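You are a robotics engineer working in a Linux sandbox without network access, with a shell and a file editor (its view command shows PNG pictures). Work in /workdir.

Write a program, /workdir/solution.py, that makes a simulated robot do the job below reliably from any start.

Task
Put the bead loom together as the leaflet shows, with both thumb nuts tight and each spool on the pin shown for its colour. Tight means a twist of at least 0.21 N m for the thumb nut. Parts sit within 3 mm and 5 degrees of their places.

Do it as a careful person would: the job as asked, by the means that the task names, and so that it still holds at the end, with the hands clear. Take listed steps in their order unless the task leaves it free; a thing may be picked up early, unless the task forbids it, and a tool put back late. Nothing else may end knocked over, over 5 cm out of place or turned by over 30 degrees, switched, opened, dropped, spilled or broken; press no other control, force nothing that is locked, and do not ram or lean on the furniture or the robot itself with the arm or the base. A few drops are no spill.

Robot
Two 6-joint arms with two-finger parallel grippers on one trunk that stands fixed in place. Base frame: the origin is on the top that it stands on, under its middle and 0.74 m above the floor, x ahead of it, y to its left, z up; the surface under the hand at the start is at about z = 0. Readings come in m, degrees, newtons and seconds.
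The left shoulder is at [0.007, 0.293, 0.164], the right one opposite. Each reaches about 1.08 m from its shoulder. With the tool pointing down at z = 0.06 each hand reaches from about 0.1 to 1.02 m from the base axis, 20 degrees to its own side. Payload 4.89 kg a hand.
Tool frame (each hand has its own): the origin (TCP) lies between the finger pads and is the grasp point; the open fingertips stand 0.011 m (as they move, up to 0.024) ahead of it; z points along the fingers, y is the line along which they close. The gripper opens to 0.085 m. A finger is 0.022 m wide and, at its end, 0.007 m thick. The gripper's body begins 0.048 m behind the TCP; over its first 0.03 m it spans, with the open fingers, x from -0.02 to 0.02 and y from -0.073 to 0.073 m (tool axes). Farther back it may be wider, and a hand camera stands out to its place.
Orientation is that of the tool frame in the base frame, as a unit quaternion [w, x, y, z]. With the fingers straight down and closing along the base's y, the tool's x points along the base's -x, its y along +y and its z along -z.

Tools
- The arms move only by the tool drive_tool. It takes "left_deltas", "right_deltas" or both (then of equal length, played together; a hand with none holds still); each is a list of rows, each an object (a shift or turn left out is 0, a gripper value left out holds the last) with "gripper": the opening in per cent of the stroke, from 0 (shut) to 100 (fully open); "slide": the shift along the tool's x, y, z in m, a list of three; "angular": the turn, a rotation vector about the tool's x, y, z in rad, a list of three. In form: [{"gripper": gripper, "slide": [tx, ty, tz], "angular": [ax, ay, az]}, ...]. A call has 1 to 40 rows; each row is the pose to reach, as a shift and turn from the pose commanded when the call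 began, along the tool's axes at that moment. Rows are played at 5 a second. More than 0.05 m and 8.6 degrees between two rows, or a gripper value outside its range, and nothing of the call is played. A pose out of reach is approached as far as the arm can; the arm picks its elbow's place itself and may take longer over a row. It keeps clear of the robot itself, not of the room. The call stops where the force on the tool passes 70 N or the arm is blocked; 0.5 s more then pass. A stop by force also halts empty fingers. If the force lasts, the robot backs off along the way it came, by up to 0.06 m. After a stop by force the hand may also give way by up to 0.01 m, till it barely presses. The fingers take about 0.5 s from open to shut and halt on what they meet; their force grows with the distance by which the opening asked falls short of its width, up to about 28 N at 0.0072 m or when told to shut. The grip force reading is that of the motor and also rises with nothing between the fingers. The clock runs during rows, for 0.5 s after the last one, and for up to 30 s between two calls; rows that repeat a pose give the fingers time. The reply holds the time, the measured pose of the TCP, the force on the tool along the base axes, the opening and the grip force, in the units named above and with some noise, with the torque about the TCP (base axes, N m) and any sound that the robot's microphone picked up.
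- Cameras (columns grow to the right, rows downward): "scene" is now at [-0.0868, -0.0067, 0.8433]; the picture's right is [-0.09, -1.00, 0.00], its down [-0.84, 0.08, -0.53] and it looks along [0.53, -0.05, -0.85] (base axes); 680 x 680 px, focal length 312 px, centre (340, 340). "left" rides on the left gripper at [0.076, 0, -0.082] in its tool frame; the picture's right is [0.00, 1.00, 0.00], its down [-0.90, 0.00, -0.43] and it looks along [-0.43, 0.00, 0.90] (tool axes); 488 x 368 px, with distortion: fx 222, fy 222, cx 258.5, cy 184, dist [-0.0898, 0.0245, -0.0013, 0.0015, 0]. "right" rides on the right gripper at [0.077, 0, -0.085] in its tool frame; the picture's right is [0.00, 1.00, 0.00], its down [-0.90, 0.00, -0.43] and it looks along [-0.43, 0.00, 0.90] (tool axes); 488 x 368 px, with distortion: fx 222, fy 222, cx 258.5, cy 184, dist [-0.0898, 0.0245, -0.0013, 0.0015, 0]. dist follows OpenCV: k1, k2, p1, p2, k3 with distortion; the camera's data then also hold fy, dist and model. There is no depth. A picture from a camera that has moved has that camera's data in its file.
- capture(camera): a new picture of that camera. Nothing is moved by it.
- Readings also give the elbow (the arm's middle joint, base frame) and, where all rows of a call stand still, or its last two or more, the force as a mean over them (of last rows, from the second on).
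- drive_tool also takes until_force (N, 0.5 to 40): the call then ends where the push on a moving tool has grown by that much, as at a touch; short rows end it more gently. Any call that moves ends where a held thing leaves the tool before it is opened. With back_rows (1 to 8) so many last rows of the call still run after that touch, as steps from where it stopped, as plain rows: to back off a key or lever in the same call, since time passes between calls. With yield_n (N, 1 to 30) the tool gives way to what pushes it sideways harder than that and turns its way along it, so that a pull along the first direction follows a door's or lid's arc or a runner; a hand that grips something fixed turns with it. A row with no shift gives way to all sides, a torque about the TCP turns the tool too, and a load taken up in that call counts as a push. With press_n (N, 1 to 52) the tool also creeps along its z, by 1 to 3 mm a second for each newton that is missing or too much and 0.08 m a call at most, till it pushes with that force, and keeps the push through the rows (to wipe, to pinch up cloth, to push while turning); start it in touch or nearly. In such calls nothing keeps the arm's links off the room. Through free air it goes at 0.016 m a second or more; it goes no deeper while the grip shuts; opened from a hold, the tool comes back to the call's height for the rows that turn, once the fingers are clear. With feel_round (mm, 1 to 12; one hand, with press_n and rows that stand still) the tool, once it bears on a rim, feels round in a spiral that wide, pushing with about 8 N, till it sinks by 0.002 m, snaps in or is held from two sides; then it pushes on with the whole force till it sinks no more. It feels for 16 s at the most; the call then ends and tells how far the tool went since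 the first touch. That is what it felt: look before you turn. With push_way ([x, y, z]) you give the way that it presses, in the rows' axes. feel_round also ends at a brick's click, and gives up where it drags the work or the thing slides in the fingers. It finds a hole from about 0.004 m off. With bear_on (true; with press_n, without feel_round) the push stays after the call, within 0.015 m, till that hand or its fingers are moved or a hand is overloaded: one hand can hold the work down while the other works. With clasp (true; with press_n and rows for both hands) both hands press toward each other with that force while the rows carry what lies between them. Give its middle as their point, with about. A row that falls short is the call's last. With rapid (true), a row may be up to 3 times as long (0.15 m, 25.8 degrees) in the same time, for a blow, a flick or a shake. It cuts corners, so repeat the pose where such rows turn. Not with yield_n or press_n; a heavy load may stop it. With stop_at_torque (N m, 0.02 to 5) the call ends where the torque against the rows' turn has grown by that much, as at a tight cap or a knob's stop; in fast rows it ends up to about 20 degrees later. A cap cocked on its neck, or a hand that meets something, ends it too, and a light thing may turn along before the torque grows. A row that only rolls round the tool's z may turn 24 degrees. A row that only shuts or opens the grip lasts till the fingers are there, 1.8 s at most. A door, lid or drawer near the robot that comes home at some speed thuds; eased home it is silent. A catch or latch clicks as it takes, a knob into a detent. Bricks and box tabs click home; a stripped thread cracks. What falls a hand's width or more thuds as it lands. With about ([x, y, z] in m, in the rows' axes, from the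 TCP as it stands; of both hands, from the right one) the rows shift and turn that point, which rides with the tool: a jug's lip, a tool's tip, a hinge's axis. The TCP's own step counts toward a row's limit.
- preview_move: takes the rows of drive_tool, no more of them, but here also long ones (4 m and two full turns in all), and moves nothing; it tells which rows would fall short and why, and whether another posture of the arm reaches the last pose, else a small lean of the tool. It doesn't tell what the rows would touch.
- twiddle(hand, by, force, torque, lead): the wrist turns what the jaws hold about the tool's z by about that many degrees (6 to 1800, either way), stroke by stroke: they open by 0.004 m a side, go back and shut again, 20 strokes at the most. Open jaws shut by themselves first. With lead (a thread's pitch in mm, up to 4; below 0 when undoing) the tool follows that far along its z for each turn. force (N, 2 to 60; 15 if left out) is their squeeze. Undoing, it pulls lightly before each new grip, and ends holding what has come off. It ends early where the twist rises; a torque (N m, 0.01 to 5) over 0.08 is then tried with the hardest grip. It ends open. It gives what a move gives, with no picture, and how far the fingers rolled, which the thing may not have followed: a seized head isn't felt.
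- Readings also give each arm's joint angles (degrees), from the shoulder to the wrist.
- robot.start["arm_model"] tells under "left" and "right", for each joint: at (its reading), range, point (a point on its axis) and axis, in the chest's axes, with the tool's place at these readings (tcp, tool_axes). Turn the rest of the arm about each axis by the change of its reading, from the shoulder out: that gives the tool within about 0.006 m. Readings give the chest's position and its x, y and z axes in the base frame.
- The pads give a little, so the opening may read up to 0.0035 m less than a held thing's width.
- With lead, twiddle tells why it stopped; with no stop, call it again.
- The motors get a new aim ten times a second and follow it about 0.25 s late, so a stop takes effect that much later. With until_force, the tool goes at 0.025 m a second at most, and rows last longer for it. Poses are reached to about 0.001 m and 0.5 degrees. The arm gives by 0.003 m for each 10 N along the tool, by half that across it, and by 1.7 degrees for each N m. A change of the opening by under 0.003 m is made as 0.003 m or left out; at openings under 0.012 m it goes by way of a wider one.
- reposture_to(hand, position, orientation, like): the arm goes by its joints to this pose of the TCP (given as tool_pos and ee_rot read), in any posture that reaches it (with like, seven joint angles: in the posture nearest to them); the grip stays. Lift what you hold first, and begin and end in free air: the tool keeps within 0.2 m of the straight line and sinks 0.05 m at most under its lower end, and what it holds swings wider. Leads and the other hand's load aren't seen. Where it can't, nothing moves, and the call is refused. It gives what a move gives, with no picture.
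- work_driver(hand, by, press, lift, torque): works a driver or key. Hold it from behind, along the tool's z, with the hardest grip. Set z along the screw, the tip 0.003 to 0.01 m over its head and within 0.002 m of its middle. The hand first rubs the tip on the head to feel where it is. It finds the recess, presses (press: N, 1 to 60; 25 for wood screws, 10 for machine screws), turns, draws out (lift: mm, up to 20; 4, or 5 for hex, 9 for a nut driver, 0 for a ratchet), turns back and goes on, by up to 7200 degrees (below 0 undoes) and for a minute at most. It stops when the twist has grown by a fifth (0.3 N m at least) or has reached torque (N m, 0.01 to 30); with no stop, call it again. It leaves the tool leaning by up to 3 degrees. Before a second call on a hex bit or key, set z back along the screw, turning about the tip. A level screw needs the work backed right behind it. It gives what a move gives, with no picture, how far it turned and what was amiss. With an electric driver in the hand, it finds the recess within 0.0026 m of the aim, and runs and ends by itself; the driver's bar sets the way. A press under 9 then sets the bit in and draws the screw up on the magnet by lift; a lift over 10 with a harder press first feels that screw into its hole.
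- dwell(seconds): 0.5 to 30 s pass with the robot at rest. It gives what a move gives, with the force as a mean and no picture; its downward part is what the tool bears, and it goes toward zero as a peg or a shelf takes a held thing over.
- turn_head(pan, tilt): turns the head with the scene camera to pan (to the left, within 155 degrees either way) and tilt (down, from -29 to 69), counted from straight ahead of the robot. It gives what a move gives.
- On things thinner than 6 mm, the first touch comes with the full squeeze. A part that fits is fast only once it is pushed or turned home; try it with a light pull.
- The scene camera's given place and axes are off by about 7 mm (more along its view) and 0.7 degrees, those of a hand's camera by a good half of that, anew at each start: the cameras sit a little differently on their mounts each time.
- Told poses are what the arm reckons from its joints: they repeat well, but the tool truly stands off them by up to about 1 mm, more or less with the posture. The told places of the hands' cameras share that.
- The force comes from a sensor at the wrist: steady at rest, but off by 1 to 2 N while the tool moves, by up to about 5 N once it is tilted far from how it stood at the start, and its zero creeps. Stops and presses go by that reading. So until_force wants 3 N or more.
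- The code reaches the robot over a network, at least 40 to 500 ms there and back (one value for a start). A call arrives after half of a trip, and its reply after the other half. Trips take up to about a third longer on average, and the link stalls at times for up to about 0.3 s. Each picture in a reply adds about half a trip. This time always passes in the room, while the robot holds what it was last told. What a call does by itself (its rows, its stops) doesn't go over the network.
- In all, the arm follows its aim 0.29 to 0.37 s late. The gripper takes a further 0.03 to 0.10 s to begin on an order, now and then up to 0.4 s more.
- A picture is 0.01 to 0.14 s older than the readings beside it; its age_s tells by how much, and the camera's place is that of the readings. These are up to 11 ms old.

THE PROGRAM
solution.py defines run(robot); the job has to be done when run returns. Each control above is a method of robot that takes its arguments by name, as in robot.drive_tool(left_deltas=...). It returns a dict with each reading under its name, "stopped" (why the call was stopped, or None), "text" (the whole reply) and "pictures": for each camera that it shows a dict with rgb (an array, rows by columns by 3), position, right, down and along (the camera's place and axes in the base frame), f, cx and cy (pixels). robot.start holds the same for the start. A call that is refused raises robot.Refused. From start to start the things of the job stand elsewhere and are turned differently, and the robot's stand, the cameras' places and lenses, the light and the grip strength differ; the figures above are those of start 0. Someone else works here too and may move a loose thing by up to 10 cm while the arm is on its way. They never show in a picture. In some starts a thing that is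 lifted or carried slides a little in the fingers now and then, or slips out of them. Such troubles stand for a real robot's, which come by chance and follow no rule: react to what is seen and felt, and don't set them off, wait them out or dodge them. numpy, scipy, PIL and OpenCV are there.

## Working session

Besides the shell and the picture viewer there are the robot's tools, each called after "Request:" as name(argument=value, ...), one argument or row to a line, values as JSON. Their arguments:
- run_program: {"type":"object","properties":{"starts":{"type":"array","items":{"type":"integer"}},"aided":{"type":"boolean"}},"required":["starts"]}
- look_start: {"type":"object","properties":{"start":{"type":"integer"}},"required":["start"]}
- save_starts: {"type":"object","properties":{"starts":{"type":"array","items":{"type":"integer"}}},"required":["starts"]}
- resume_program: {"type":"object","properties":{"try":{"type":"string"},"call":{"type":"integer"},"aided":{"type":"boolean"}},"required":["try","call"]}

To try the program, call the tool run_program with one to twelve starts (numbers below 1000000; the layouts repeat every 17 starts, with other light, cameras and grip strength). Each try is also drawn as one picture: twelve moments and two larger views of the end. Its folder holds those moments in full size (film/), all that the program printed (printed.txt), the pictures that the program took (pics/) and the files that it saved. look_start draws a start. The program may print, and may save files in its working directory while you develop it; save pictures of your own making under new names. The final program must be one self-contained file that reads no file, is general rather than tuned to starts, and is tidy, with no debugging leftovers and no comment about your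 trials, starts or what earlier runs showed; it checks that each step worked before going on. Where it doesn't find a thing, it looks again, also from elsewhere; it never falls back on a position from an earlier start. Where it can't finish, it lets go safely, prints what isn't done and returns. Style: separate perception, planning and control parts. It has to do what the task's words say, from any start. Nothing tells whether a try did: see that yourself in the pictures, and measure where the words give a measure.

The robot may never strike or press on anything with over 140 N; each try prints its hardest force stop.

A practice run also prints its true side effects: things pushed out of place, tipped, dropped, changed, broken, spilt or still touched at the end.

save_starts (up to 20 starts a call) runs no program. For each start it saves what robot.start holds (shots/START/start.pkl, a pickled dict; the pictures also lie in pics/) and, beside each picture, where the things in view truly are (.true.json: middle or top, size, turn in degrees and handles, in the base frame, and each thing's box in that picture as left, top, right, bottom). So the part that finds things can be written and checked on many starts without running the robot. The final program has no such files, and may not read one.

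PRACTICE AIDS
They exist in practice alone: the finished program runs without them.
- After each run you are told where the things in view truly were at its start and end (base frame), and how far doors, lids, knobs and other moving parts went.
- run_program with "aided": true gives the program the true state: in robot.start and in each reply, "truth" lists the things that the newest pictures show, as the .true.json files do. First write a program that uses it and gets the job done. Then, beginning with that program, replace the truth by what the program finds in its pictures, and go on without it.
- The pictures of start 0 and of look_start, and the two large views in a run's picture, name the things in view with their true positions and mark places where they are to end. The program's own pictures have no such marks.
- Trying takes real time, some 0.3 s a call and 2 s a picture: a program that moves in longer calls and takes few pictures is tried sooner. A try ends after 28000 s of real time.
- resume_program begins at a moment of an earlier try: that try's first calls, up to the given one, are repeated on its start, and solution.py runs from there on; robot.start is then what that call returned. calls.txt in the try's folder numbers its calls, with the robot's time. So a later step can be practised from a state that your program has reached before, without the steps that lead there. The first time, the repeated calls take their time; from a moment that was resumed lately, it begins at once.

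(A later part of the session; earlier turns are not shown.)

```bash
cd /workdir; ls; ls src dev; wc -l src/*.py; cat src/a_head.py src/b_shapes.py
```

```text
dev
pics
runs
shots
solution.py
src
start0
dev:
base.py
build.sh
cal1.pkl
cal1.py
cal1r.pkl
data.py
exp1.py
exp2.py
exp3.py
exp4.py
exp5.py
expcommon.py
gt.pkl
last.sh
lib.py
meas1.py
meas2.py
meas3.py
mos.py

src:
a_head.py
b_shapes.py
c_vision.py
d_search.py
e_plan.py
f_control.py
   95 src/a_head.py
  270 src/b_shapes.py
  219 src/c_vision.py
  237 src/d_search.py
  132 src/e_plan.py
  102 src/f_control.py
 1055 total
"""Puts the bead loom together with two arms, guided by the hand cameras and by touch.

The file has five parts: geometry, shapes of the parts, perception, planning, control; the job is at the end.
Lengths are in metres, angles in degrees, and poses are 4 x 4 matrices in the base frame.
"""
import functools
import itertools
from collections import namedtuple

import cv2
import numpy as np
from scipy.linalg import block_diag
from scipy.spatial.transform import Rotation

MM = 0.001
X, Y, Z = np.eye(3)
SIDES = ("left", "right")


# ======================================================================================================
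# Geometry
# ======================================================================================================

def unit(v):
    return v / np.maximum(np.linalg.norm(v, axis=-1, keepdims=True), 1e-12)


def shift(x=0.0, y=0.0, z=0.0):
    pose = np.eye(4)
    pose[:3, 3] = x, y, z
    return pose


def turn(axis, degrees):
    pose = np.eye(4)
    pose[:3, :3] = cv2.Rodrigues(np.radians(degrees) * np.asarray(axis, float))[0]
    return pose


def inverse(pose):
    out = np.eye(4)
    out[:3, :3] = pose[:3, :3].T
    out[:3, 3] = -pose[:3, :3].T @ pose[:3, 3]
    return out


def carry(pose, points):
    return np.asarray(points, float) @ pose[:3, :3].T + pose[:3, 3]


def nudged(pose, step):
    """The pose shifted by step[:3] and turned by the rotation vector step[3:], both in its own axes."""
    change = shift(*step[:3])
    change[:3, :3] = cv2.Rodrigues(np.asarray(step[3:], float))[0]
    return pose @ change


def difference(start, end):
    """The step that nudges start into end."""
    change = inverse(start) @ end
    return np.r_[change[:3, 3], Rotation.from_matrix(change[:3, :3]).as_rotvec()]


def raised(pose, height):
    return shift(0, 0, height) @ pose


def withdrawn(pose, length):
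    """The tool pose moved back along its fingers."""
    return pose @ shift(0, 0, -length)


def distance(a, b):
    return float(np.linalg.norm(a[:3, 3] - b[:3, 3]))


def angle_between(a, b):
    return float(np.degrees(np.arccos(np.clip(unit(a) @ unit(b), -1, 1))))


def heading(v):
    return float(np.degrees(np.arctan2(v[1], v[0])))


def wrap(degrees):
    return (degrees + 180.0) % 360.0 - 180.0


def flat_pose(x, y, z, yaw=0.0):
    return shift(x, y, z) @ turn(Z, yaw)


def hand_pose(point, yaw=0.0, pitch=0.0, roll=0.0):
    """Tool pose with the fingers down. At yaw 0 the camera is on the robot's side; pitch swings the tips away from it."""
    return shift(*point) @ turn(Z, yaw) @ turn(Y, 180.0 - pitch) @ turn(X, roll)


# ======================================================================================================
# Shapes of the parts, in millimetres, each in its own frame
# ======================================================================================================

# Brightness, yellowness and redness of each material in even light, and how much they scatter.
LOOKS = {"table": ((2.55, 0.05, 0.05), (0.06, 0.035, 0.04)), "pine": ((2.59, 0.39, 0.33), (0.08, 0.09, 0.13)),
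         "walnut": ((2.22, 0.40, 0.68), (0.16, 0.09, 0.09)), "brass": ((2.27, 1.05, 0.68), (0.13, 0.28, 0.13)),
         "black": ((2.15, 0.08, 0.14), (0.14, 0.07, 0.08)), "steel": ((2.42, 0.18, 0.22), (0.15, 0.13, 0.12)),
         "cream": ((2.76, 0.11, 0.09), (0.07, 0.07, 0.09)), "china": ((2.61, 0.13, 0.16), (0.13, 0.05, 0.06)),
         "red": ((2.12, 0.12, 1.55), (0.13, 0.12, 0.27)), "blue": ((2.14, -0.27, -0.22), (0.16, 0.16, 0.2)),
         "bore": ((2.20, 0.23, 0.24), (0.2, 0.08, 0.09)), "paper": ((2.72, 0.12, 0.12), (0.2, 0.1, 0.1)),
         "drum": ((2.56, 0.49, 0.46), (0.11, 0.06, 0.08)), "spring": ((2.40, 0.30, 0.30), (0.13, 0.14, 0.1)),
         "robot": ((1.90, 0.07, 0.10), (0.3, 0.1, 0.1))}
MATERIALS = list(LOOKS)
TINTS, SCATTERS = np.array(list(LOOKS.values()), np.float32).transpose(1, 0, 2)
AXES = {"z": np.eye(3), "y": np.array([X, Z, Y]), "x": np.array([Y, Z, X])}


class Shape:
    """A union of convex solids, with points on its edges and on its round sides."""

    def __init__(self, spacing=2.5):
        self.spacing = spacing
        self.planes, self.materials, self.corners = [], [], []
        self.edge_points, self.edge_tangents = np.zeros((0, 3)), np.zeros((0, 3))
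        self.round_sides = np.zeros((0, 7))

    def _solid(self, outline, low, high, axis, material):
        outline = np.asarray(outline, float)
        along = np.roll(outline, -1, 0) - outline
        normals = unit(along[:, ::-1] * (1, -1))
        normals *= np.sign(np.sum(normals * (outline - outline.mean(0)), 1))[:, None]
        planes = np.r_[np.c_[normals, 0 * normals[:, 0], np.sum(normals * outline, 1)], [[0, 0, -1, -low], [0, 0, 1, high]]]
        self.planes.append(np.c_[planes[:, :3] @ AXES[axis], planes[:, 3] * MM])
        self.materials.append(MATERIALS.index(material))
        corners = np.array([[u, v, w] for w in (low, high) for u, v in outline]) @ AXES[axis]
        self.corners.append(corners * MM)
        return corners

    def _edge(self, points, tangents):
        self.edge_points = np.r_[self.edge_points, points * MM]
        self.edge_tangents = np.r_[self.edge_tangents, np.broadcast_to(unit(tangents), points.shape)]

    def _stations(self, length):
        count = max(1, round(length / self.spacing))
        return (np.arange(count)[:, None] + 0.5) / count

    def prism(self, outline, low, high, material, axis="z", edges=True):
        corners = self._solid(outline, low, high, axis, material)
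        n = len(outline)
        for i in range(n if edges else 0):
            for a, b in ((i, (i + 1) % n), (n + i, n + (i + 1) % n), (i, n + i)):
                along = corners[b] - corners[a]
                self._edge(corners[a] + self._stations(np.linalg.norm(along)) * along, along)
        return self

    def box(self, xs, ys, zs, material, edges=True):
        outline = [(xs[0], ys[0]), (xs[1], ys[0]), (xs[1], ys[1]), (xs[0], ys[1])]
        return self.prism(outline, min(zs), max(zs), material, edges=edges)

    def _rims(self, centre, radius, low, high, axis):
        angles = 2 * np.pi * self._stations(max(2 * np.pi * radius, 12 * self.spacing))[:, 0]
        for level in (low, high):
            points = np.c_[centre[0] + radius * np.cos(angles), centre[1] + radius * np.sin(angles), level + 0 * angles]
            self._edge(points @ AXES[axis], np.c_[-np.sin(angles), np.cos(angles), 0 * angles] @ AXES[axis])
        for station in self._stations(high - low)[:, 0]:
            middle = np.array([*centre, low + station * (high - low)]) @ AXES[axis]
            self.round_sides = np.r_[self.round_sides, [np.r_[middle * MM, AXES[axis][2], radius * MM]]]

    def cylinder(self, centre, radius, low, high, material, axis="z", edges=True):
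        count = 8 if radius < 6 else 20
        angles = 2 * np.pi * np.arange(count) / count
        self._solid(np.c_[np.cos(angles), np.sin(angles)] * radius + centre, low, high, axis, material)
        if edges:
            self._rims(centre, radius, low, high, axis)
        return self

    def tube(self, centre, inner, outer, low, high, material):
        angles = 2 * np.pi * np.arange(21) / 20
        ways = np.c_[np.cos(angles), np.sin(angles)]
        for a, b in zip(ways, ways[1:]):
            self._solid(np.array([inner * a, outer * a, outer * b, inner * b]) + centre, low, high, "z", material)
        self._rims(centre, outer, low, high, "z")
        self._rims(centre, inner, low, high, "z")
        return self

    def skin(self):
        return np.concatenate([self.edge_points, *self.corners])

    def bounds(self):
        return np.array([self.skin.min(0), self.skin.max(0)])

    def faces(self):
        """The planes of all solids, each with those of its bounding box, and where each solid's planes begin."""
        groups = [np.r_[planes, np.c_[np.eye(3), corners.max(0)], -np.c_[np.eye(3), corners.min(0)]]
                  for planes, corners in zip(self.planes, self.corners)]
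        return np.concatenate(groups), np.cumsum([0] + [len(group) for group in groups[:-1]])

    def gap(self, points, limit, radii=0.0):
        """How far, at least, points or balls stay from the shape; limit if they are farther."""
        radii = np.broadcast_to(radii, len(points))
        near = np.max(np.maximum(self.bounds[0] - points, points - self.bounds[1]), 1) - radii < limit
        if not near.any():
            return limit
        planes, firsts = self.faces
        outside = np.maximum.reduceat(planes[:, :3] @ points[near].T - planes[:, 3:], firsts)
        return min(limit, float(np.min(outside - radii[near])))


BED_TOP, BOARD_TOP, PLATE_TOP, CHEEK_TOP = 18, 9, 10, 70.4
STUD_X, STUD_TOP, DOWEL_X, DOWEL_TOP, FRAME_X = 85, 37, 140, 28, 115
PIN_X, PIN_Y, PIN_TOP, RING_Y, RING_TOP = 38, 36, 48, -24.5, 24
ROLLER_SLOT_X, ROLLER_SLOT_FLOOR, COMB_SLOT_X, COMB_SLOT_FLOOR = 32, 46, 7, 54


def bed_shape():
    shape = Shape(4).box((-171.8, 171.8), (-59.8, 59.8), (0.7, BED_TOP), "pine")
    shape.spacing = 2.5
    for end in (-1, 1):
        shape.cylinder((end * STUD_X, 0), 3, BED_TOP, STUD_TOP - 1.5, "steel")
        shape.cylinder((end * DOWEL_X, 0), 3.75, BED_TOP, DOWEL_TOP, "pine", edges=False)
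        shape.cylinder((end * PIN_X, PIN_Y), 2.5, BED_TOP, PIN_TOP - 1, "steel")
    return shape.tube((0, RING_Y), 25, 28, BED_TOP, RING_TOP, "brass")


def board_shape():
    return Shape(5).box((-120, 120), (-110, 110), (0, BOARD_TOP), "pine")


def frame_shape():
    """The cheeks are at the +x end."""
    shape = Shape().box((-50, 50), (-42, 42), (0.8, PLATE_TOP), "walnut")
    for side in (-1, 1):
        low, high = sorted((32 * side, 42 * side))
        for outline in ([(-9, 10), (-2, 10), (-2, 17)], [(-2, 10), (50, 10), (50, 46.5), (-2, 46.5)],
                        [(-2, 46.5), (27.3, 46.5), (27.3, 54.5), (-2, 54.5)],
                        [(-2, 54.5), (3.7, 54.5), (3.7, 68.4), (2.5, CHEEK_TOP), (-2, CHEEK_TOP)],
                        [(10.3, 54.5), (27.3, 54.5), (27.3, 68.4), (26, CHEEK_TOP), (12, CHEEK_TOP), (10.3, 68.4)],
                        [(36.8, 46.5), (50, 46.5), (50, 66.3), (46, CHEEK_TOP), (38, CHEEK_TOP), (36.8, 68.4)]):
            shape.prism(outline, low, high, "walnut", "y")
        shape.box((-2, 16.5), (42 * side, 44 * side), (47, CHEEK_TOP), "brass")
    return shape


def nut_shape():
    return Shape(2).cylinder((0, 0), 13.6, 6, 16, "black").cylinder((0, 0), 9.8, 0, 6, "black")


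def roller_shape():
    """The axle runs along y through the origin."""
    shape = Shape(2).cylinder((0, 0), 11, -30.5, 30.5, "drum", "y")
    for low, high in ((-47, -30.5), (30.5, 47)):
        shape.cylinder((0, 0), 4, low, high, "steel", "y")
    for low, high in ((-57, -47), (47, 57)):
        shape.cylinder((0, 0), 11.5, low, high, "black", "y")
    return shape


def comb_shape():
    shape = Shape(2).box((-2.5, 2.5), (-41.5, 41.5), (0, 26), "brass")
    return shape.cylinder((0, 28.5), 2.9, -36, 36, "spring", "y")


def spool_shape(colour):
    """The bore runs along z through the origin."""
    shape = Shape(2).cylinder((0, 0), 12.9, -16, 16, colour)
    for end in (-1, 1):
        shape.cylinder((0, 0), 13.8, *sorted((16 * end, 18 * end)), "cream")
        shape.cylinder((0, 0), 3.8, *sorted((18 * end, 18.05 * end)), "bore")
    return shape


def dish_shape():
    return Shape().tube((0, 0), 21, 23.8, 0, 20, "china").cylinder((0, 0), 21.5, 0, 3, "china", edges=False)


def leaflet_shape():
    """The origin is the middle of the front foot; the printed face looks towards -x and leans back by 30 degrees."""
    return Shape(8).prism([(0, 6.5), (4, 0), (193, 0), (149.5, 265)], -210, 210, "paper", "y")


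def tip_reach(opening):
    """How far the fingertips stand ahead of the tool's origin."""
    sine = (opening / 2 - 0.0057) / 0.0575
    return 0.011 + 0.0575 * (np.sqrt(1 - sine ** 2) - 0.765)


@functools.lru_cache(maxsize=None)
def hand_shape(opening):
    """The gripper and its camera in the tool frame, for an opening in whole millimetres."""
    half, tip = opening / 2, tip_reach(opening * MM) / MM
    swing = (42.6 - half) / 42.6
    shape = Shape(4)
    for side in (-1, 1):
        for width, outline in (
                (11, [(half, tip), (half + 7, tip), (half + 7, tip - 38), (half, tip - 38)]),
                (8, [(half + 7, tip - 4), (half + 12, tip - 7), (half + 27, tip - 45), (half + 7, tip - 45)]),
                (19.5, [(half + 1, tip - 41), (half + 13, tip - 40), (half + 16, tip - 48), (20, -85), (6, -80)]),
                (13.5, [(half + 10, tip - 44), (half + 29, tip - 45), (half + 33, tip - 50),
                        (73 - 7 * swing, -88 + 14 * swing), (28, -92)])):
            shape.prism([(side * y, z) for y, z in outline], -width, width, "robot", "x")
    shape.spacing = 8
    shape.cylinder((0, 0), 40, -200, -66, "robot").box((-55, -35), (-15, 15), (-130, -90), "robot")
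    return shape.box((35, 102), (-16, 16), (-125, -92), "robot")


def shoulder_shape():
    """An arm's base; its shoulder stands out along +y."""
    return Shape(50).cylinder((0, 0), 78, 0, 230, "robot").cylinder((0, 164), 68, 0, 210, "robot", "y")


SHAPES = {"bed": bed_shape(), "board": board_shape(), "frame": frame_shape(), "nut": nut_shape(),
          "roller": roller_shape(), "comb": comb_shape(), "red": spool_shape("red"), "blue": spool_shape("blue"),
          "dish": dish_shape(), "leaflet": leaflet_shape(), "shoulder": shoulder_shape()}


class Body:
    """A shape at a pose."""

    def __init__(self, kind, pose, shape=None):
        self.kind, self.pose, self.shape = kind, pose, shape or SHAPES[kind]

    @property
    def middle(self):
        return carry(self.pose, self.shape.bounds.mean(0))

    @property
    def radius(self):
        return np.linalg.norm(self.shape.bounds[1] - self.shape.bounds[0]) / 2

    @property
    def bottom(self):
        return carry(self.pose, self.shape.skin)[:, 2].min()

    def moved(self, pose):
        return Body(self.kind, pose, self.shape)

    def gap(self, other, limit):
        """How far, at least, two bodies stay apart; limit if they are farther."""
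        if np.linalg.norm(self.middle - other.middle) > self.radius + other.radius + limit:
            return limit
        relative = inverse(self.pose) @ other.pose
        limit = self.shape.gap(carry(relative, other.shape.skin), limit)
        return other.shape.gap(carry(inverse(relative), self.shape.skin), limit)


def hand_at(pose, opening):
    return Body("hand", pose, hand_shape(round(opening / MM)))


def spins(axis, step):
    return [turn(axis, angle) for angle in range(0, 360, step)]


def rest(up, yaw_span, doubt):
    """A way to lie: the turn that brings a direction of the part upward, the yaws that differ, and how unusual it is."""
    return Rest(turn(unit(np.cross(up, Z) + 1e-9 * X), angle_between(np.array(up, float), Z)), yaw_span, doubt)


Rest = namedtuple("Rest", "turn yaw_span doubt")
SPOOL_RESTS = [rest(Z, 0, 0), rest(X, 180, 0.05)]
RESTS = {"frame": [rest(Z, 360, 0)] + [rest(up, 360, 0.1) for up in (X, Y, -Y, -Z)],
         "nut": [rest(Z, 0, 0), rest(-Z, 0, 0.05), rest(X, 360, 0.1)],
         "roller": [rest(Z, 180, 0)], "comb": [rest(Z, 180, 0), rest(X, 360, 0.1)],
         "red": SPOOL_RESTS, "blue": SPOOL_RESTS, "dish": [rest(Z, 0, 0), rest(-Z, 0, 0.1), rest(X, 360, 0.1)]}
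```

```bash
cd /workdir; cat src/c_vision.py src/d_search.py
```

```text
# ======================================================================================================
# Perception: cameras, and fitting shapes to the edges in their pictures
# ======================================================================================================

class Mount:
    """How a camera truly sits, as a correction to its told pose."""

    def __init__(self):
        self.correction = np.eye(4)


class View:
    """One picture and the camera that took it."""

    def __init__(self, picture, mount, blockers=()):
        self.image = np.asarray(picture["rgb"], np.float32)
        self.told = shift(*picture["position"])
        u, _, vt = np.linalg.svd(np.array([picture["right"], picture["down"], picture["along"]], float).T)
        self.told[:3, :3] = u @ vt
        self.focal = np.array([picture["f"], picture.get("fy", picture["f"])], float)
        self.centre = np.array([picture["cx"], picture["cy"]], float) - 0.5
        self.lens = np.array(picture.get("dist", np.zeros(5)), float)
        self.mount, self.blockers = mount, list(blockers)

    @property
    def pose(self):
        return self.told @ self.mount.correction

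    def pixels_of(self, seen):
        """Pixels of points that are given in the camera's own axes."""
        depth = np.maximum(seen[..., 2], 1e-3)
        x, y = seen[..., 0] / depth, seen[..., 1] / depth
        k1, k2, p1, p2, k3 = self.lens
        r2 = np.minimum(x * x + y * y, 9.0)
        gain = 1 + r2 * (k1 + r2 * (k2 + r2 * k3))
        bent = np.stack([x * gain + 2 * p1 * x * y + p2 * (r2 + 2 * x * x),
                         y * gain + p1 * (r2 + 2 * y * y) + 2 * p2 * x * y], -1)
        return bent * self.focal + self.centre

    def project(self, points):
        return self.pixels_of(carry(inverse(self.pose), points))

    def rays(self, pixels):
        matrix = np.array([[self.focal[0], 0, self.centre[0]], [0, self.focal[1], self.centre[1]], [0, 0, 1]])
        plain = cv2.undistortPoints(np.asarray(pixels, float).reshape(-1, 1, 2), matrix, self.lens)[:, 0]
        return unit(np.c_[plain, np.ones(len(plain))]) @ self.pose[:3, :3].T

    def contains(self, pixels, margin=3):
        height, width = self.image.shape[:2]
        return np.all((pixels >= margin) & (pixels < np.array([width, height]) - margin - 1), -1)


def sample(image, pixels):
    """The image's values at a two-dimensional array of pixels."""
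    pixels = pixels.astype(np.float32)
    return cv2.remap(image, pixels[..., 0], pixels[..., 1], cv2.INTER_LINEAR, borderMode=cv2.BORDER_REPLICATE)


def tint(rgb):
    """Brightness, yellowness and redness; the last two hardly change in a shadow."""
    r, g, b = np.moveaxis(np.log(np.maximum(np.asarray(rgb, np.float32), 0) + 12), -1, 0)
    return np.stack([0.17 * (r + g + b), g - b, 1.6 * (r - g)], -1)


def cast(origin, rays, bodies):
    """Where rays first meet a body or the table: range, material and index of the body (-1 for the table)."""
    reach = np.where(rays[:, 2] < -1e-3, -origin[2] / np.minimum(rays[:, 2], -1e-3), 9.0)
    material, owner = np.zeros(len(rays), int), np.full(len(rays), -1)
    for index, body in enumerate(bodies):
        start, ways = carry(inverse(body.pose), origin), rays @ body.pose[:3, :3]
        middle = body.shape.bounds.mean(0)
        near = np.flatnonzero(np.sum((middle - start) ** 2) - (ways @ (middle - start)) ** 2 < body.radius ** 2)
        if not len(near):
            continue
        planes = np.concatenate(body.shape.planes)
        firsts = np.cumsum([0] + [len(p) for p in body.shape.planes[:-1]])
        slope = (planes[:, :3] @ ways[near].T).astype(np.float32)
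        slope[np.abs(slope) < 1e-7] = 1e-7
        crossing = (planes[:, 3] - planes[:, :3] @ start).astype(np.float32)[:, None] / slope
        enter = np.maximum.reduceat(np.where(slope < 0, crossing, -9), firsts)
        leave = np.minimum.reduceat(np.where(slope > 0, crossing, 9), firsts)
        enter[(enter > leave) | (enter < 0)] = 9
        solid, hit = enter.argmin(0), enter.min(0)
        closer = hit < reach[near]
        near = near[closer]
        reach[near], material[near], owner[near] = hit[closer], np.array(body.shape.materials)[solid[closer]], index
    return reach, material, owner


class Outline:
    """The points of a body at which a view should show a change of material, and the edges found near them."""

    def __init__(self, view, body, others):
        self.view, self.body = view, body
        eye = view.pose[:3, 3]
        points, tangents = self._candidates(carry(inverse(body.pose), eye))
        world = carry(body.pose, points)
        pixels = view.project(world)
        along = view.project(world + 0.5 * MM * tangents @ body.pose[:3, :3].T) - pixels
        span = np.linalg.norm(world - eye, axis=1)
        keep = view.contains(pixels, 5) & (np.linalg.norm(along, axis=1) > 0.15 * MM * view.focal[0] / span)
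        bodies = [body] + [b for b in others if b is not body] + view.blockers
        if keep.any():
            keep[keep] = cast(eye, unit(world[keep] - eye), bodies)[0] > span[keep] - 1.0 * MM
        self.points, self.normals = points[keep], unit(along[keep][:, ::-1] * (1, -1))
        self.contrast, self.sides = np.zeros((0, 3)), np.zeros((0, 2), int)
        if keep.any():
            self._choose(pixels[keep], bodies)
        self.found, self.quality = np.zeros((len(self.points), 2)), np.zeros(len(self.points))

    def _candidates(self, eye):
        shape = self.body.shape
        middles, axes, radii = shape.round_sides[:, :3], shape.round_sides[:, 3:6], shape.round_sides[:, 6:]
        toward = eye - middles
        toward -= axes * np.sum(toward * axes, 1, keepdims=True)
        cosine = np.minimum(radii / np.maximum(np.linalg.norm(toward, axis=1, keepdims=True), 1e-9), 1)
        ahead, aside = radii * cosine * unit(toward), radii * np.sqrt(1 - cosine ** 2) * np.cross(axes, unit(toward))
        return (np.r_[shape.edge_points, middles + ahead + aside, middles + ahead - aside],
                np.r_[shape.edge_tangents, axes, axes])

    def _choose(self, pixels, bodies):
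        offsets = np.array([-2.2, -0.7, 0.7, 2.2])
        rays = self.view.rays(pixels[:, None] + offsets[:, None] * self.normals[:, None])
        _, material, owner = (a.reshape(-1, 4) for a in cast(self.view.pose[:3, 3], rays, bodies))
        keep = ((material[:, 0] == material[:, 1]) & (material[:, 2] == material[:, 3]) & (material[:, 1] != material[:, 2])
                & np.any(owner[:, 1:3] == 0, 1) & np.all(material != MATERIALS.index("robot"), 1))
        self.points, self.normals, self.sides = self.points[keep], self.normals[keep], material[keep, 1:3]
        self.contrast = TINTS[self.sides[:, 1]] - TINTS[self.sides[:, 0]]

    def search(self, reach):
        """Finds, within reach pixels of each point, the edge that best has the expected contrast."""
        if not len(self.points):
            return
        pixels = self.view.project(carry(self.body.pose, self.points))
        steps = np.arange(-2 * np.ceil(reach) - 4, 2 * np.ceil(reach) + 5) / 2
        line = pixels[:, None] + steps[:, None] * self.normals[:, None]
        sideways = (self.normals[:, ::-1] * (1, -1))[:, None]
        profile = sum(sample(self.view.image, line + k * sideways) for k in (-1, 0, 1)) / 3
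        slope = np.linalg.norm(profile[:, 4:] + profile[:, 3:-1] - profile[:, 1:-3] - profile[:, :-4], axis=2)[:, 1:-1]
        change = tint(profile[:, 6:]) - tint(profile[:, :-6])
        size = np.linalg.norm(self.contrast, axis=1)[:, None]
        agreement = np.einsum("nsc,nc->ns", change, self.contrast) / size
        quality = (np.clip(agreement / np.maximum(np.linalg.norm(change, axis=2), 1e-6), 0, 1) ** 2
                   * np.clip(agreement / (0.35 * size + 0.05), 0, 1))[:, 1:-1]
        before, at, after = slope[:, :-2], slope[:, 1:-1], slope[:, 2:]
        steps = steps[4:-4]
        quality *= (at >= before) & (at > after)
        best = np.argmax(quality * np.sqrt(at) * np.exp(-(steps / reach) ** 2), 1)
        pick = np.arange(len(best)), best
        fraction = (before[pick] - after[pick]) / np.minimum(2 * (before[pick] - 2 * at[pick] + after[pick]), -1e-6)
        self.found = pixels + (steps[best] + 0.5 * np.clip(fraction, -0.5, 0.5))[:, None] * self.normals
        self.quality = quality[pick]

    def misses(self):
        return np.sum((self.view.project(carry(self.body.pose, self.points)) - self.found) * self.normals, 1)

    def slopes(self):
        """How the misses change with a nudge of the body and with a nudge of the camera."""
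        to_camera = inverse(self.view.pose) @ self.body.pose
        seen = carry(to_camera, self.points)
        here = self.view.pixels_of(seen)
        pull = np.stack([np.sum((self.view.pixels_of(seen + 1e-5 * e) - here) * self.normals, 1) for e in np.eye(3)], 1) / 1e-5
        own = pull @ to_camera[:3, :3]
        return np.c_[own, np.cross(self.points, own)], -np.c_[pull, np.cross(seen, pull)]


def spread(mm, degrees):
    """How far a pose may be off, along and about three axes."""
    return np.r_[np.broadcast_to(mm, 3) * MM, np.radians(np.broadcast_to(degrees, 3))]


def loosened(body, widths, pivot=None):
    """A body with the weight of its present pose in a fit; widths is a spread in the axes of pivot, else of the base."""
    relative = inverse(shift(*body.middle) if pivot is None else pivot) @ body.pose
    rotation = relative[:3, :3]
    change = np.block([[rotation, np.cross(relative[:3, 3], rotation.T).T], [np.zeros((3, 3)), rotation]]) / widths[:, None]
    return body, change.T @ change


def fit(views, loose, others=(), mounts=(), reaches=(6, 4, 2.5, 1.5, 1.5)):
    """Moves loosened bodies and camera mounts till the bodies' outlines lie on the pictures' edges.

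    Returns the outlines of the last round.
    """
    unknowns = [(body, "pose", body.pose, weight) for body, weight in loose]
    unknowns += [(mount, "correction", np.eye(4), np.diag(spread((4, 4, 8), 0.6) ** -2)) for mount in mounts]
    slot = {id(u[0]): np.arange(6 * i, 6 * i + 6) for i, u in enumerate(unknowns)}
    stiffness = block_diag(*(u[3] for u in unknowns))
    scene = [body for body, _ in loose] + [b for b in others if id(b) not in slot]
    outlines = []
    for number, reach in enumerate(reaches):
        if number % 2 == 0:
            outlines = [o for o in (Outline(v, b, scene) for v in views for b, _ in loose) if len(o.points)]
        for outline in outlines:
            outline.search(reach)
        for _ in range(4):
            normal = stiffness.copy()
            gradient = stiffness @ np.concatenate([difference(prior, getattr(thing, name)) for thing, name, prior, _ in unknowns])
            for outline in outlines:
                misses, (slopes, by_camera) = outline.misses(), outline.slopes()
                weights = outline.quality / (1 + (misses / (0.4 * reach)) ** 2) ** 2
                columns = slot[id(outline.body)]
                if id(outline.view.mount) in slot:
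                    slopes, columns = np.c_[slopes, by_camera], np.r_[columns, slot[id(outline.view.mount)]]
                normal[np.ix_(columns, columns)] += slopes.T @ (weights[:, None] * slopes)
                gradient[columns] += slopes.T @ (weights * misses)
            step = -np.linalg.solve(normal, gradient)
            for thing, name, _, _ in unknowns:
                setattr(thing, name, nudged(getattr(thing, name), step[slot[id(thing)]]))
    return outlines


def support(outlines):
    """The share of the outline that lies on edges of the right contrast, and how many points were in sight."""
    scores = [np.minimum(1, 1.6 * o.quality) * (np.abs(o.misses()) < 1.3) for o in outlines]
    count = sum(map(len, scores))
    return (float(np.concatenate(scores).mean()) if count else 0.0), count


# ======================================================================================================
# Perception: searching the pictures for things
# ======================================================================================================

CELL = 4 * MM
CHART = np.stack(np.meshgrid(np.arange(0.0, 0.68, CELL), np.arange(-0.64, 0.64, CELL), indexing="ij"), -1)
MARKS = {"frame": ["walnut"], "nut": ["black"], "roller": ["black"], "comb": ["brass"], "red": ["red"], "blue": ["blue"],
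         "dish": ["china"]}
LYING = spread((8, 8, 0.1), (0.05, 0.05, 4))
SETTLING = spread((5, 5, 3), (12, 12, 10))


def in_work_area(points):
    x, y = points[..., 0], np.abs(points[..., 1])
    return (x > 0.07) & (x < 0.6) & (y < 0.58) & (np.hypot(x - 0.06, y - 0.42) > 0.09)


def ground_under(places, bodies):
    """The heights of what lies uppermost at these places."""
    sky = np.r_[np.mean(places, 0)[:2], 6.0]
    rays = unit(np.c_[np.asarray(places)[:, :2], np.zeros(len(places))] - sky)
    return sky[2] + cast(sky, rays, bodies)[0] * rays[:, 2]


class Survey:
    """A view at half size, beside what it should show if only the known bodies were there."""

    def __init__(self, view, known):
        height, width = view.image.shape[:2]
        self.view, self.size = view, (height // 2, width // 2)
        self.rays = view.rays(np.stack(np.meshgrid(np.arange(0.5, width, 2), np.arange(0.5, height, 2)), -1))
        self.tints = tint(cv2.resize(view.image, self.size[::-1], interpolation=cv2.INTER_AREA))
        self.range, self.material = np.full(self.size, 99.0, np.float32), np.zeros(self.size, np.uint8)
        self.add(list(known) + view.blockers)
        self.inside = in_work_area(view.pose[:3, 3] + self.range[..., None] * self.rays.reshape(*self.size, 3))

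    def add(self, bodies):
        reach, material, _ = (a.reshape(self.size) for a in cast(self.view.pose[:3, 3], self.rays, bodies))
        self.material, self.range = np.where(reach < self.range, material, self.material), np.minimum(reach, self.range)

    def shows(self, *names):
        """Where one of these materials is expected, give or take a pixel."""
        return cv2.dilate(np.isin(self.material, [MATERIALS.index(n) for n in names]).astype(np.uint8), np.ones((3, 3))) > 0

    def likelihoods(self):
        """The log-likelihood of each material, with the colour cast and the shadows taken out."""
        off = self.tints - TINTS[self.material]
        ground = self.inside & (self.material <= MATERIALS.index("pine"))
        colour_cast = np.median(off[ground], 0) if ground.any() else np.zeros(3, np.float32)
        off -= colour_cast
        plain = (ground & (np.linalg.norm(off[..., 1:], axis=2) < 0.25)).astype(np.float32)
        around = cv2.GaussianBlur(off[..., 0] * plain, (0, 0), 12) / (cv2.GaussianBlur(plain, (0, 0), 12) + 1e-4)
        light = np.clip(128 + 100 * np.where(plain > 0, off[..., 0], around), 0, 255).astype(np.uint8)
        even = self.tints - colour_cast
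        even[..., 0] -= (cv2.medianBlur(light, 35) - 128.0) / 100
        squares = np.sum(((even[:, :, None] - TINTS) / SCATTERS) ** 2, -1)
        return -5.5 * np.log1p(squares / 8) - np.log(SCATTERS).sum(1)

    def evidence(self):
        """For each pixel and material, from -1 to 1, whether that material explains it better than the known bodies do."""
        expected = np.stack([self.shows(name) for name in MATERIALS], -1)
        gain = np.tanh((self.likelihoods - np.where(expected, self.likelihoods, -99).max(-1, keepdims=True)) / 4)
        return gain * ~self.shows("robot", "paper")[..., None]

    def cells(self, points):
        """The pixels that show the points, as an index, and whether each point is in plain sight."""
        pixels = self.view.project(points)
        column, row = np.moveaxis(np.clip((pixels + 0.5) / 2, 0, np.array(self.size[::-1]) - 1).astype(int), -1, 0)
        unhidden = np.linalg.norm(points - self.view.pose[:3, 3], axis=-1) < self.range[row, column] + 8 * MM
        return (row, column), self.view.contains(pixels, 1) & unhidden


def chart(surveys, images, height):
    """The mean of the images as seen from above, on a level at that height; not-a-number pixels are left out."""
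    total, count = np.zeros(CHART.shape[:2], np.float32), np.full(CHART.shape[:2], 0.5, np.float32)
    for survey, image in zip(surveys, images):
        index, seen = survey.cells(np.dstack([CHART, np.full(CHART.shape[:2], height)]))
        seen &= np.isfinite(image[index])
        total, count = total + np.where(seen, image[index], 0), count + seen
    return (total / count).astype(np.float32)


def best_rectangle(values, size, yaws, allowed):
    """The flat pose at which a rectangle's rim best parts high values inside it from low ones outside."""
    half = int(np.hypot(*size) / 2 / CELL) + 6
    offsets = np.stack(np.meshgrid(*[np.arange(-half, half + 1) * CELL] * 2, indexing="ij"), -1)
    best = -np.inf, None
    for yaw in yaws:
        beyond = np.max(np.abs(offsets @ turn(Z, yaw)[:2, :2]) - np.divide(size, 2), -1)
        inner, outer = (beyond < 0) & (beyond > -0.02), (beyond > 0) & (beyond < 0.012)
        scores = cv2.filter2D(values, -1, inner / inner.sum() - outer / outer.sum(), borderType=cv2.BORDER_CONSTANT)
        index = np.unravel_index(np.argmax(np.where(allowed, scores, -np.inf)), scores.shape)
        best = max(best, (scores[index], flat_pose(*CHART[index], 0, yaw)), key=lambda entry: entry[0])
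    return best[1]


def colourfulness(survey):
    """From -1 for the grey table to 1 for wood."""
    warmth = survey.tints[..., 1] + survey.tints[..., 2]
    grey = np.percentile(warmth[survey.inside & (survey.material == 0)], 20)
    return np.clip((warmth - grey - 0.2) / 0.12, -1, 1)


def find_boards(surveys):
    wood = chart(surveys, map(colourfulness, surveys), BOARD_TOP * MM)
    return [Body("board", best_rectangle(wood, (0.24, 0.22), range(45, 135, 3), side * CHART[..., 1] > 0.15))
            for side in (1, -1)]


def find_bed(surveys, boards):
    """The bed's outline; which way round it lies is still open."""
    wood = chart(surveys, map(colourfulness, surveys), BED_TOP * MM)
    wood[ground_under(CHART.reshape(-1, 2), boards).reshape(wood.shape) > MM] = -0.5
    return Body("bed", best_rectangle(wood, (0.344, 0.12), range(0, 180, 3), in_work_area(CHART)))


def find_leaflet(surveys):
    """The leaflet, by the bright margin along its foot."""
    images = []
    for survey in surveys:
        grey = colourfulness(survey) < 0.5
        brightness = survey.tints[..., 0] - np.median(survey.tints[survey.inside & grey & (survey.material == 0), 0])
        images.append(np.where(grey, np.clip(brightness, -0.12, 0.2), np.nan))
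    allowed = (CHART[..., 0] > 0.3) & (np.abs(CHART[..., 1]) < 0.3)
    return Body("leaflet", best_rectangle(chart(surveys, images, 0.01), (0.012, 0.42), range(-12, 13), allowed) @ shift(-0.008))


def turn_bed_right(views, bed, others):
    """Of the two ways round, keeps the one whose ring and pins the pictures show."""
    def shown(pose):
        outlines = [Outline(view, bed.moved(pose), others) for view in views]
        for outline in outlines:
            outline.search(2.5)
        return support(outlines)[0]
    bed.pose = max((bed.pose, bed.pose @ turn(Z, 180)), key=shown)


def facing_points(body, eye):
    """Points spread evenly over the side of a body that faces the eye, their materials, and the area each stands for."""
    size = body.shape.bounds[1] - body.shape.bounds[0]
    spacing = np.sqrt(size @ np.roll(size, 1) / 200)
    ahead = unit(body.middle - eye)
    across = unit(np.cross(ahead, (0.6, 0.8, 0.0)))
    steps = np.arange(-body.radius, body.radius, spacing)
    targets = body.middle + steps[:, None, None] * across + steps[:, None] * np.cross(ahead, across)
    rays = unit(targets.reshape(-1, 3) - eye)
    reach, material, owner = cast(eye, rays, [body])
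    return (eye + reach[:, None] * rays)[owner == 0], material[owner == 0], spacing ** 2


def weigh(body, shifts, surveys, evidence):
    """For each shift of a body, the evidence summed over its visible area in all views; and that area."""
    total, area = np.zeros(len(shifts)), np.zeros(len(shifts))
    for survey, gains in zip(surveys, evidence):
        if survey.view.contains(survey.view.project(body.middle), -25):
            points, material, share = facing_points(body, survey.view.pose[:3, 3])
            index, seen = survey.cells(points + shifts[:, None])
            total, area = total + share * np.sum(gains[(*index, material)] * seen, 1), area + share * seen.sum(1)
    return total, area


def peaks(values, count, apart):
    values, found = values.copy(), []
    while len(found) < count and values.max() > (0.25 * found[0][0] if found else 0.02):
        index = np.unravel_index(np.argmax(values), values.shape)
        found.append((values[index], CHART[index]))
        values[np.linalg.norm(CHART - CHART[index], axis=2) < apart] = 0
    return [place for _, place in found]


def resting(kind, orientation, place, ground):
    """A body that lies turned like this on a level, with its middle over the place."""
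    body = Body(kind, orientation)
    return body.moved(shift(*(place[:2] - body.middle[:2]), ground - body.bottom) @ orientation)


def guesses_near(kind, place, rests, surveys, evidence, known):
    """For each way to lie, the body near the place that best explains the evidence, with its score."""
    radius = Body(kind, np.eye(4)).radius
    steps = np.arange(-6, 7) * (radius / 9 if kind != "roller" else 2 * MM)
    grid = np.stack(np.meshgrid(steps, steps, [0.0]), -1).reshape(-1, 3)
    grounds = np.unique(np.round(ground_under(place + grid[:, :2] * 1.5, known) / 0.009)) * 0.009
    shifts = np.concatenate([grid + ground * Z for ground in grounds[:3]])
    guesses = []
    for way in rests:
        options = []
        for yaw in np.arange(0, (way.yaw_span or 1) * (2 if kind == "roller" else 1), 8 if kind in ("roller", "comb") else 20):
            orientation = turn(Z, yaw) @ way.turn
            centre = place + (0.052 * orientation[:2, 1] if kind == "roller" else 0)
            body = resting(kind, orientation, centre, 0.0)
            totals, _ = weigh(body, shifts, surveys, evidence)
            options.append((totals.max() * (1 - way.doubt), body.moved(shift(*shifts[totals.argmax()]) @ body.pose), way))
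        guesses.append(max(options, key=lambda option: option[0]))
    return guesses


def settle(body, views, known):
    """Fits a loose body freely; if it then nearly lies flat on something, fits it again as doing so."""
    outlines = fit(views, [loosened(body, SETTLING)], known, reaches=(6, 4, 2.5, 1.5))
    up = body.pose[2, :3]
    if body.kind in ("nut", "dish", "red", "blue", "roller"):
        axis = Y if body.kind == "roller" else Z
        ups = [unit(up - axis * (up @ axis))] + ([] if body.kind == "roller" else [Z, -Z])
    else:
        ups = [*np.eye(3), *-np.eye(3)]
    nearest = body.pose[:3, :3] @ max(ups, key=lambda u: u @ up)
    level = resting(body.kind, rest(nearest, 0, 0).turn @ body.pose, body.middle, 0.0)
    ground = min((0.0, *ground_under([body.middle], known), BOARD_TOP * MM), key=lambda z: abs(z - body.bottom))
    if angle_between(nearest, Z) < (9 if body.radius < 0.035 or body.kind == "comb" else 3) and abs(ground - body.bottom) < 4 * MM:
        body.pose = raised(level.pose, ground)
        outlines = fit(views, [loosened(body, LYING)], known, reaches=(2.5, 1.5))
    return outlines


def find_part(kind, surveys, known, region=True):
    """The part of that kind which best explains what the known bodies leave unexplained; None if there is none."""
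    evidence = [survey.evidence() for survey in surveys]
    marks = [np.maximum(gains[..., MATERIALS.index(MARKS[kind][0])], 0) for gains in evidence]
    values = np.maximum(*(chart(surveys, marks, height) for height in (0.012, 0.03))) * (in_work_area(CHART) & region)
    values = cv2.GaussianBlur(values, (0, 0), 5 if kind == "frame" else 4 if kind in ("comb", "dish") else 2)
    places = peaks(values, 6 if kind == "roller" else 4, 0.07 if kind == "frame" else 0.03)
    for rests in (RESTS[kind][:1], RESTS[kind]):
        guesses = [g for place in places for g in guesses_near(kind, place, rests, surveys, evidence, known)]
        results = []
        for _, body, way in sorted(guesses, key=lambda guess: -guess[0])[:3]:
            share, count = support(settle(body, [survey.view for survey in surveys], known))
            (total,), (area,) = weigh(body, np.zeros((1, 3)), surveys, evidence)
            results.append((total * share * (1 - way.doubt), total / max(area, 1e-9), share, body))
        if results:
            _, mean, share, body = max(results, key=lambda result: result[0])
            body.info = [(round(r[0] * 1e6), round(r[1], 2), round(r[2], 2)) for r in results]
            if len(rests) == len(RESTS[kind]):
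                return body
    return None
```

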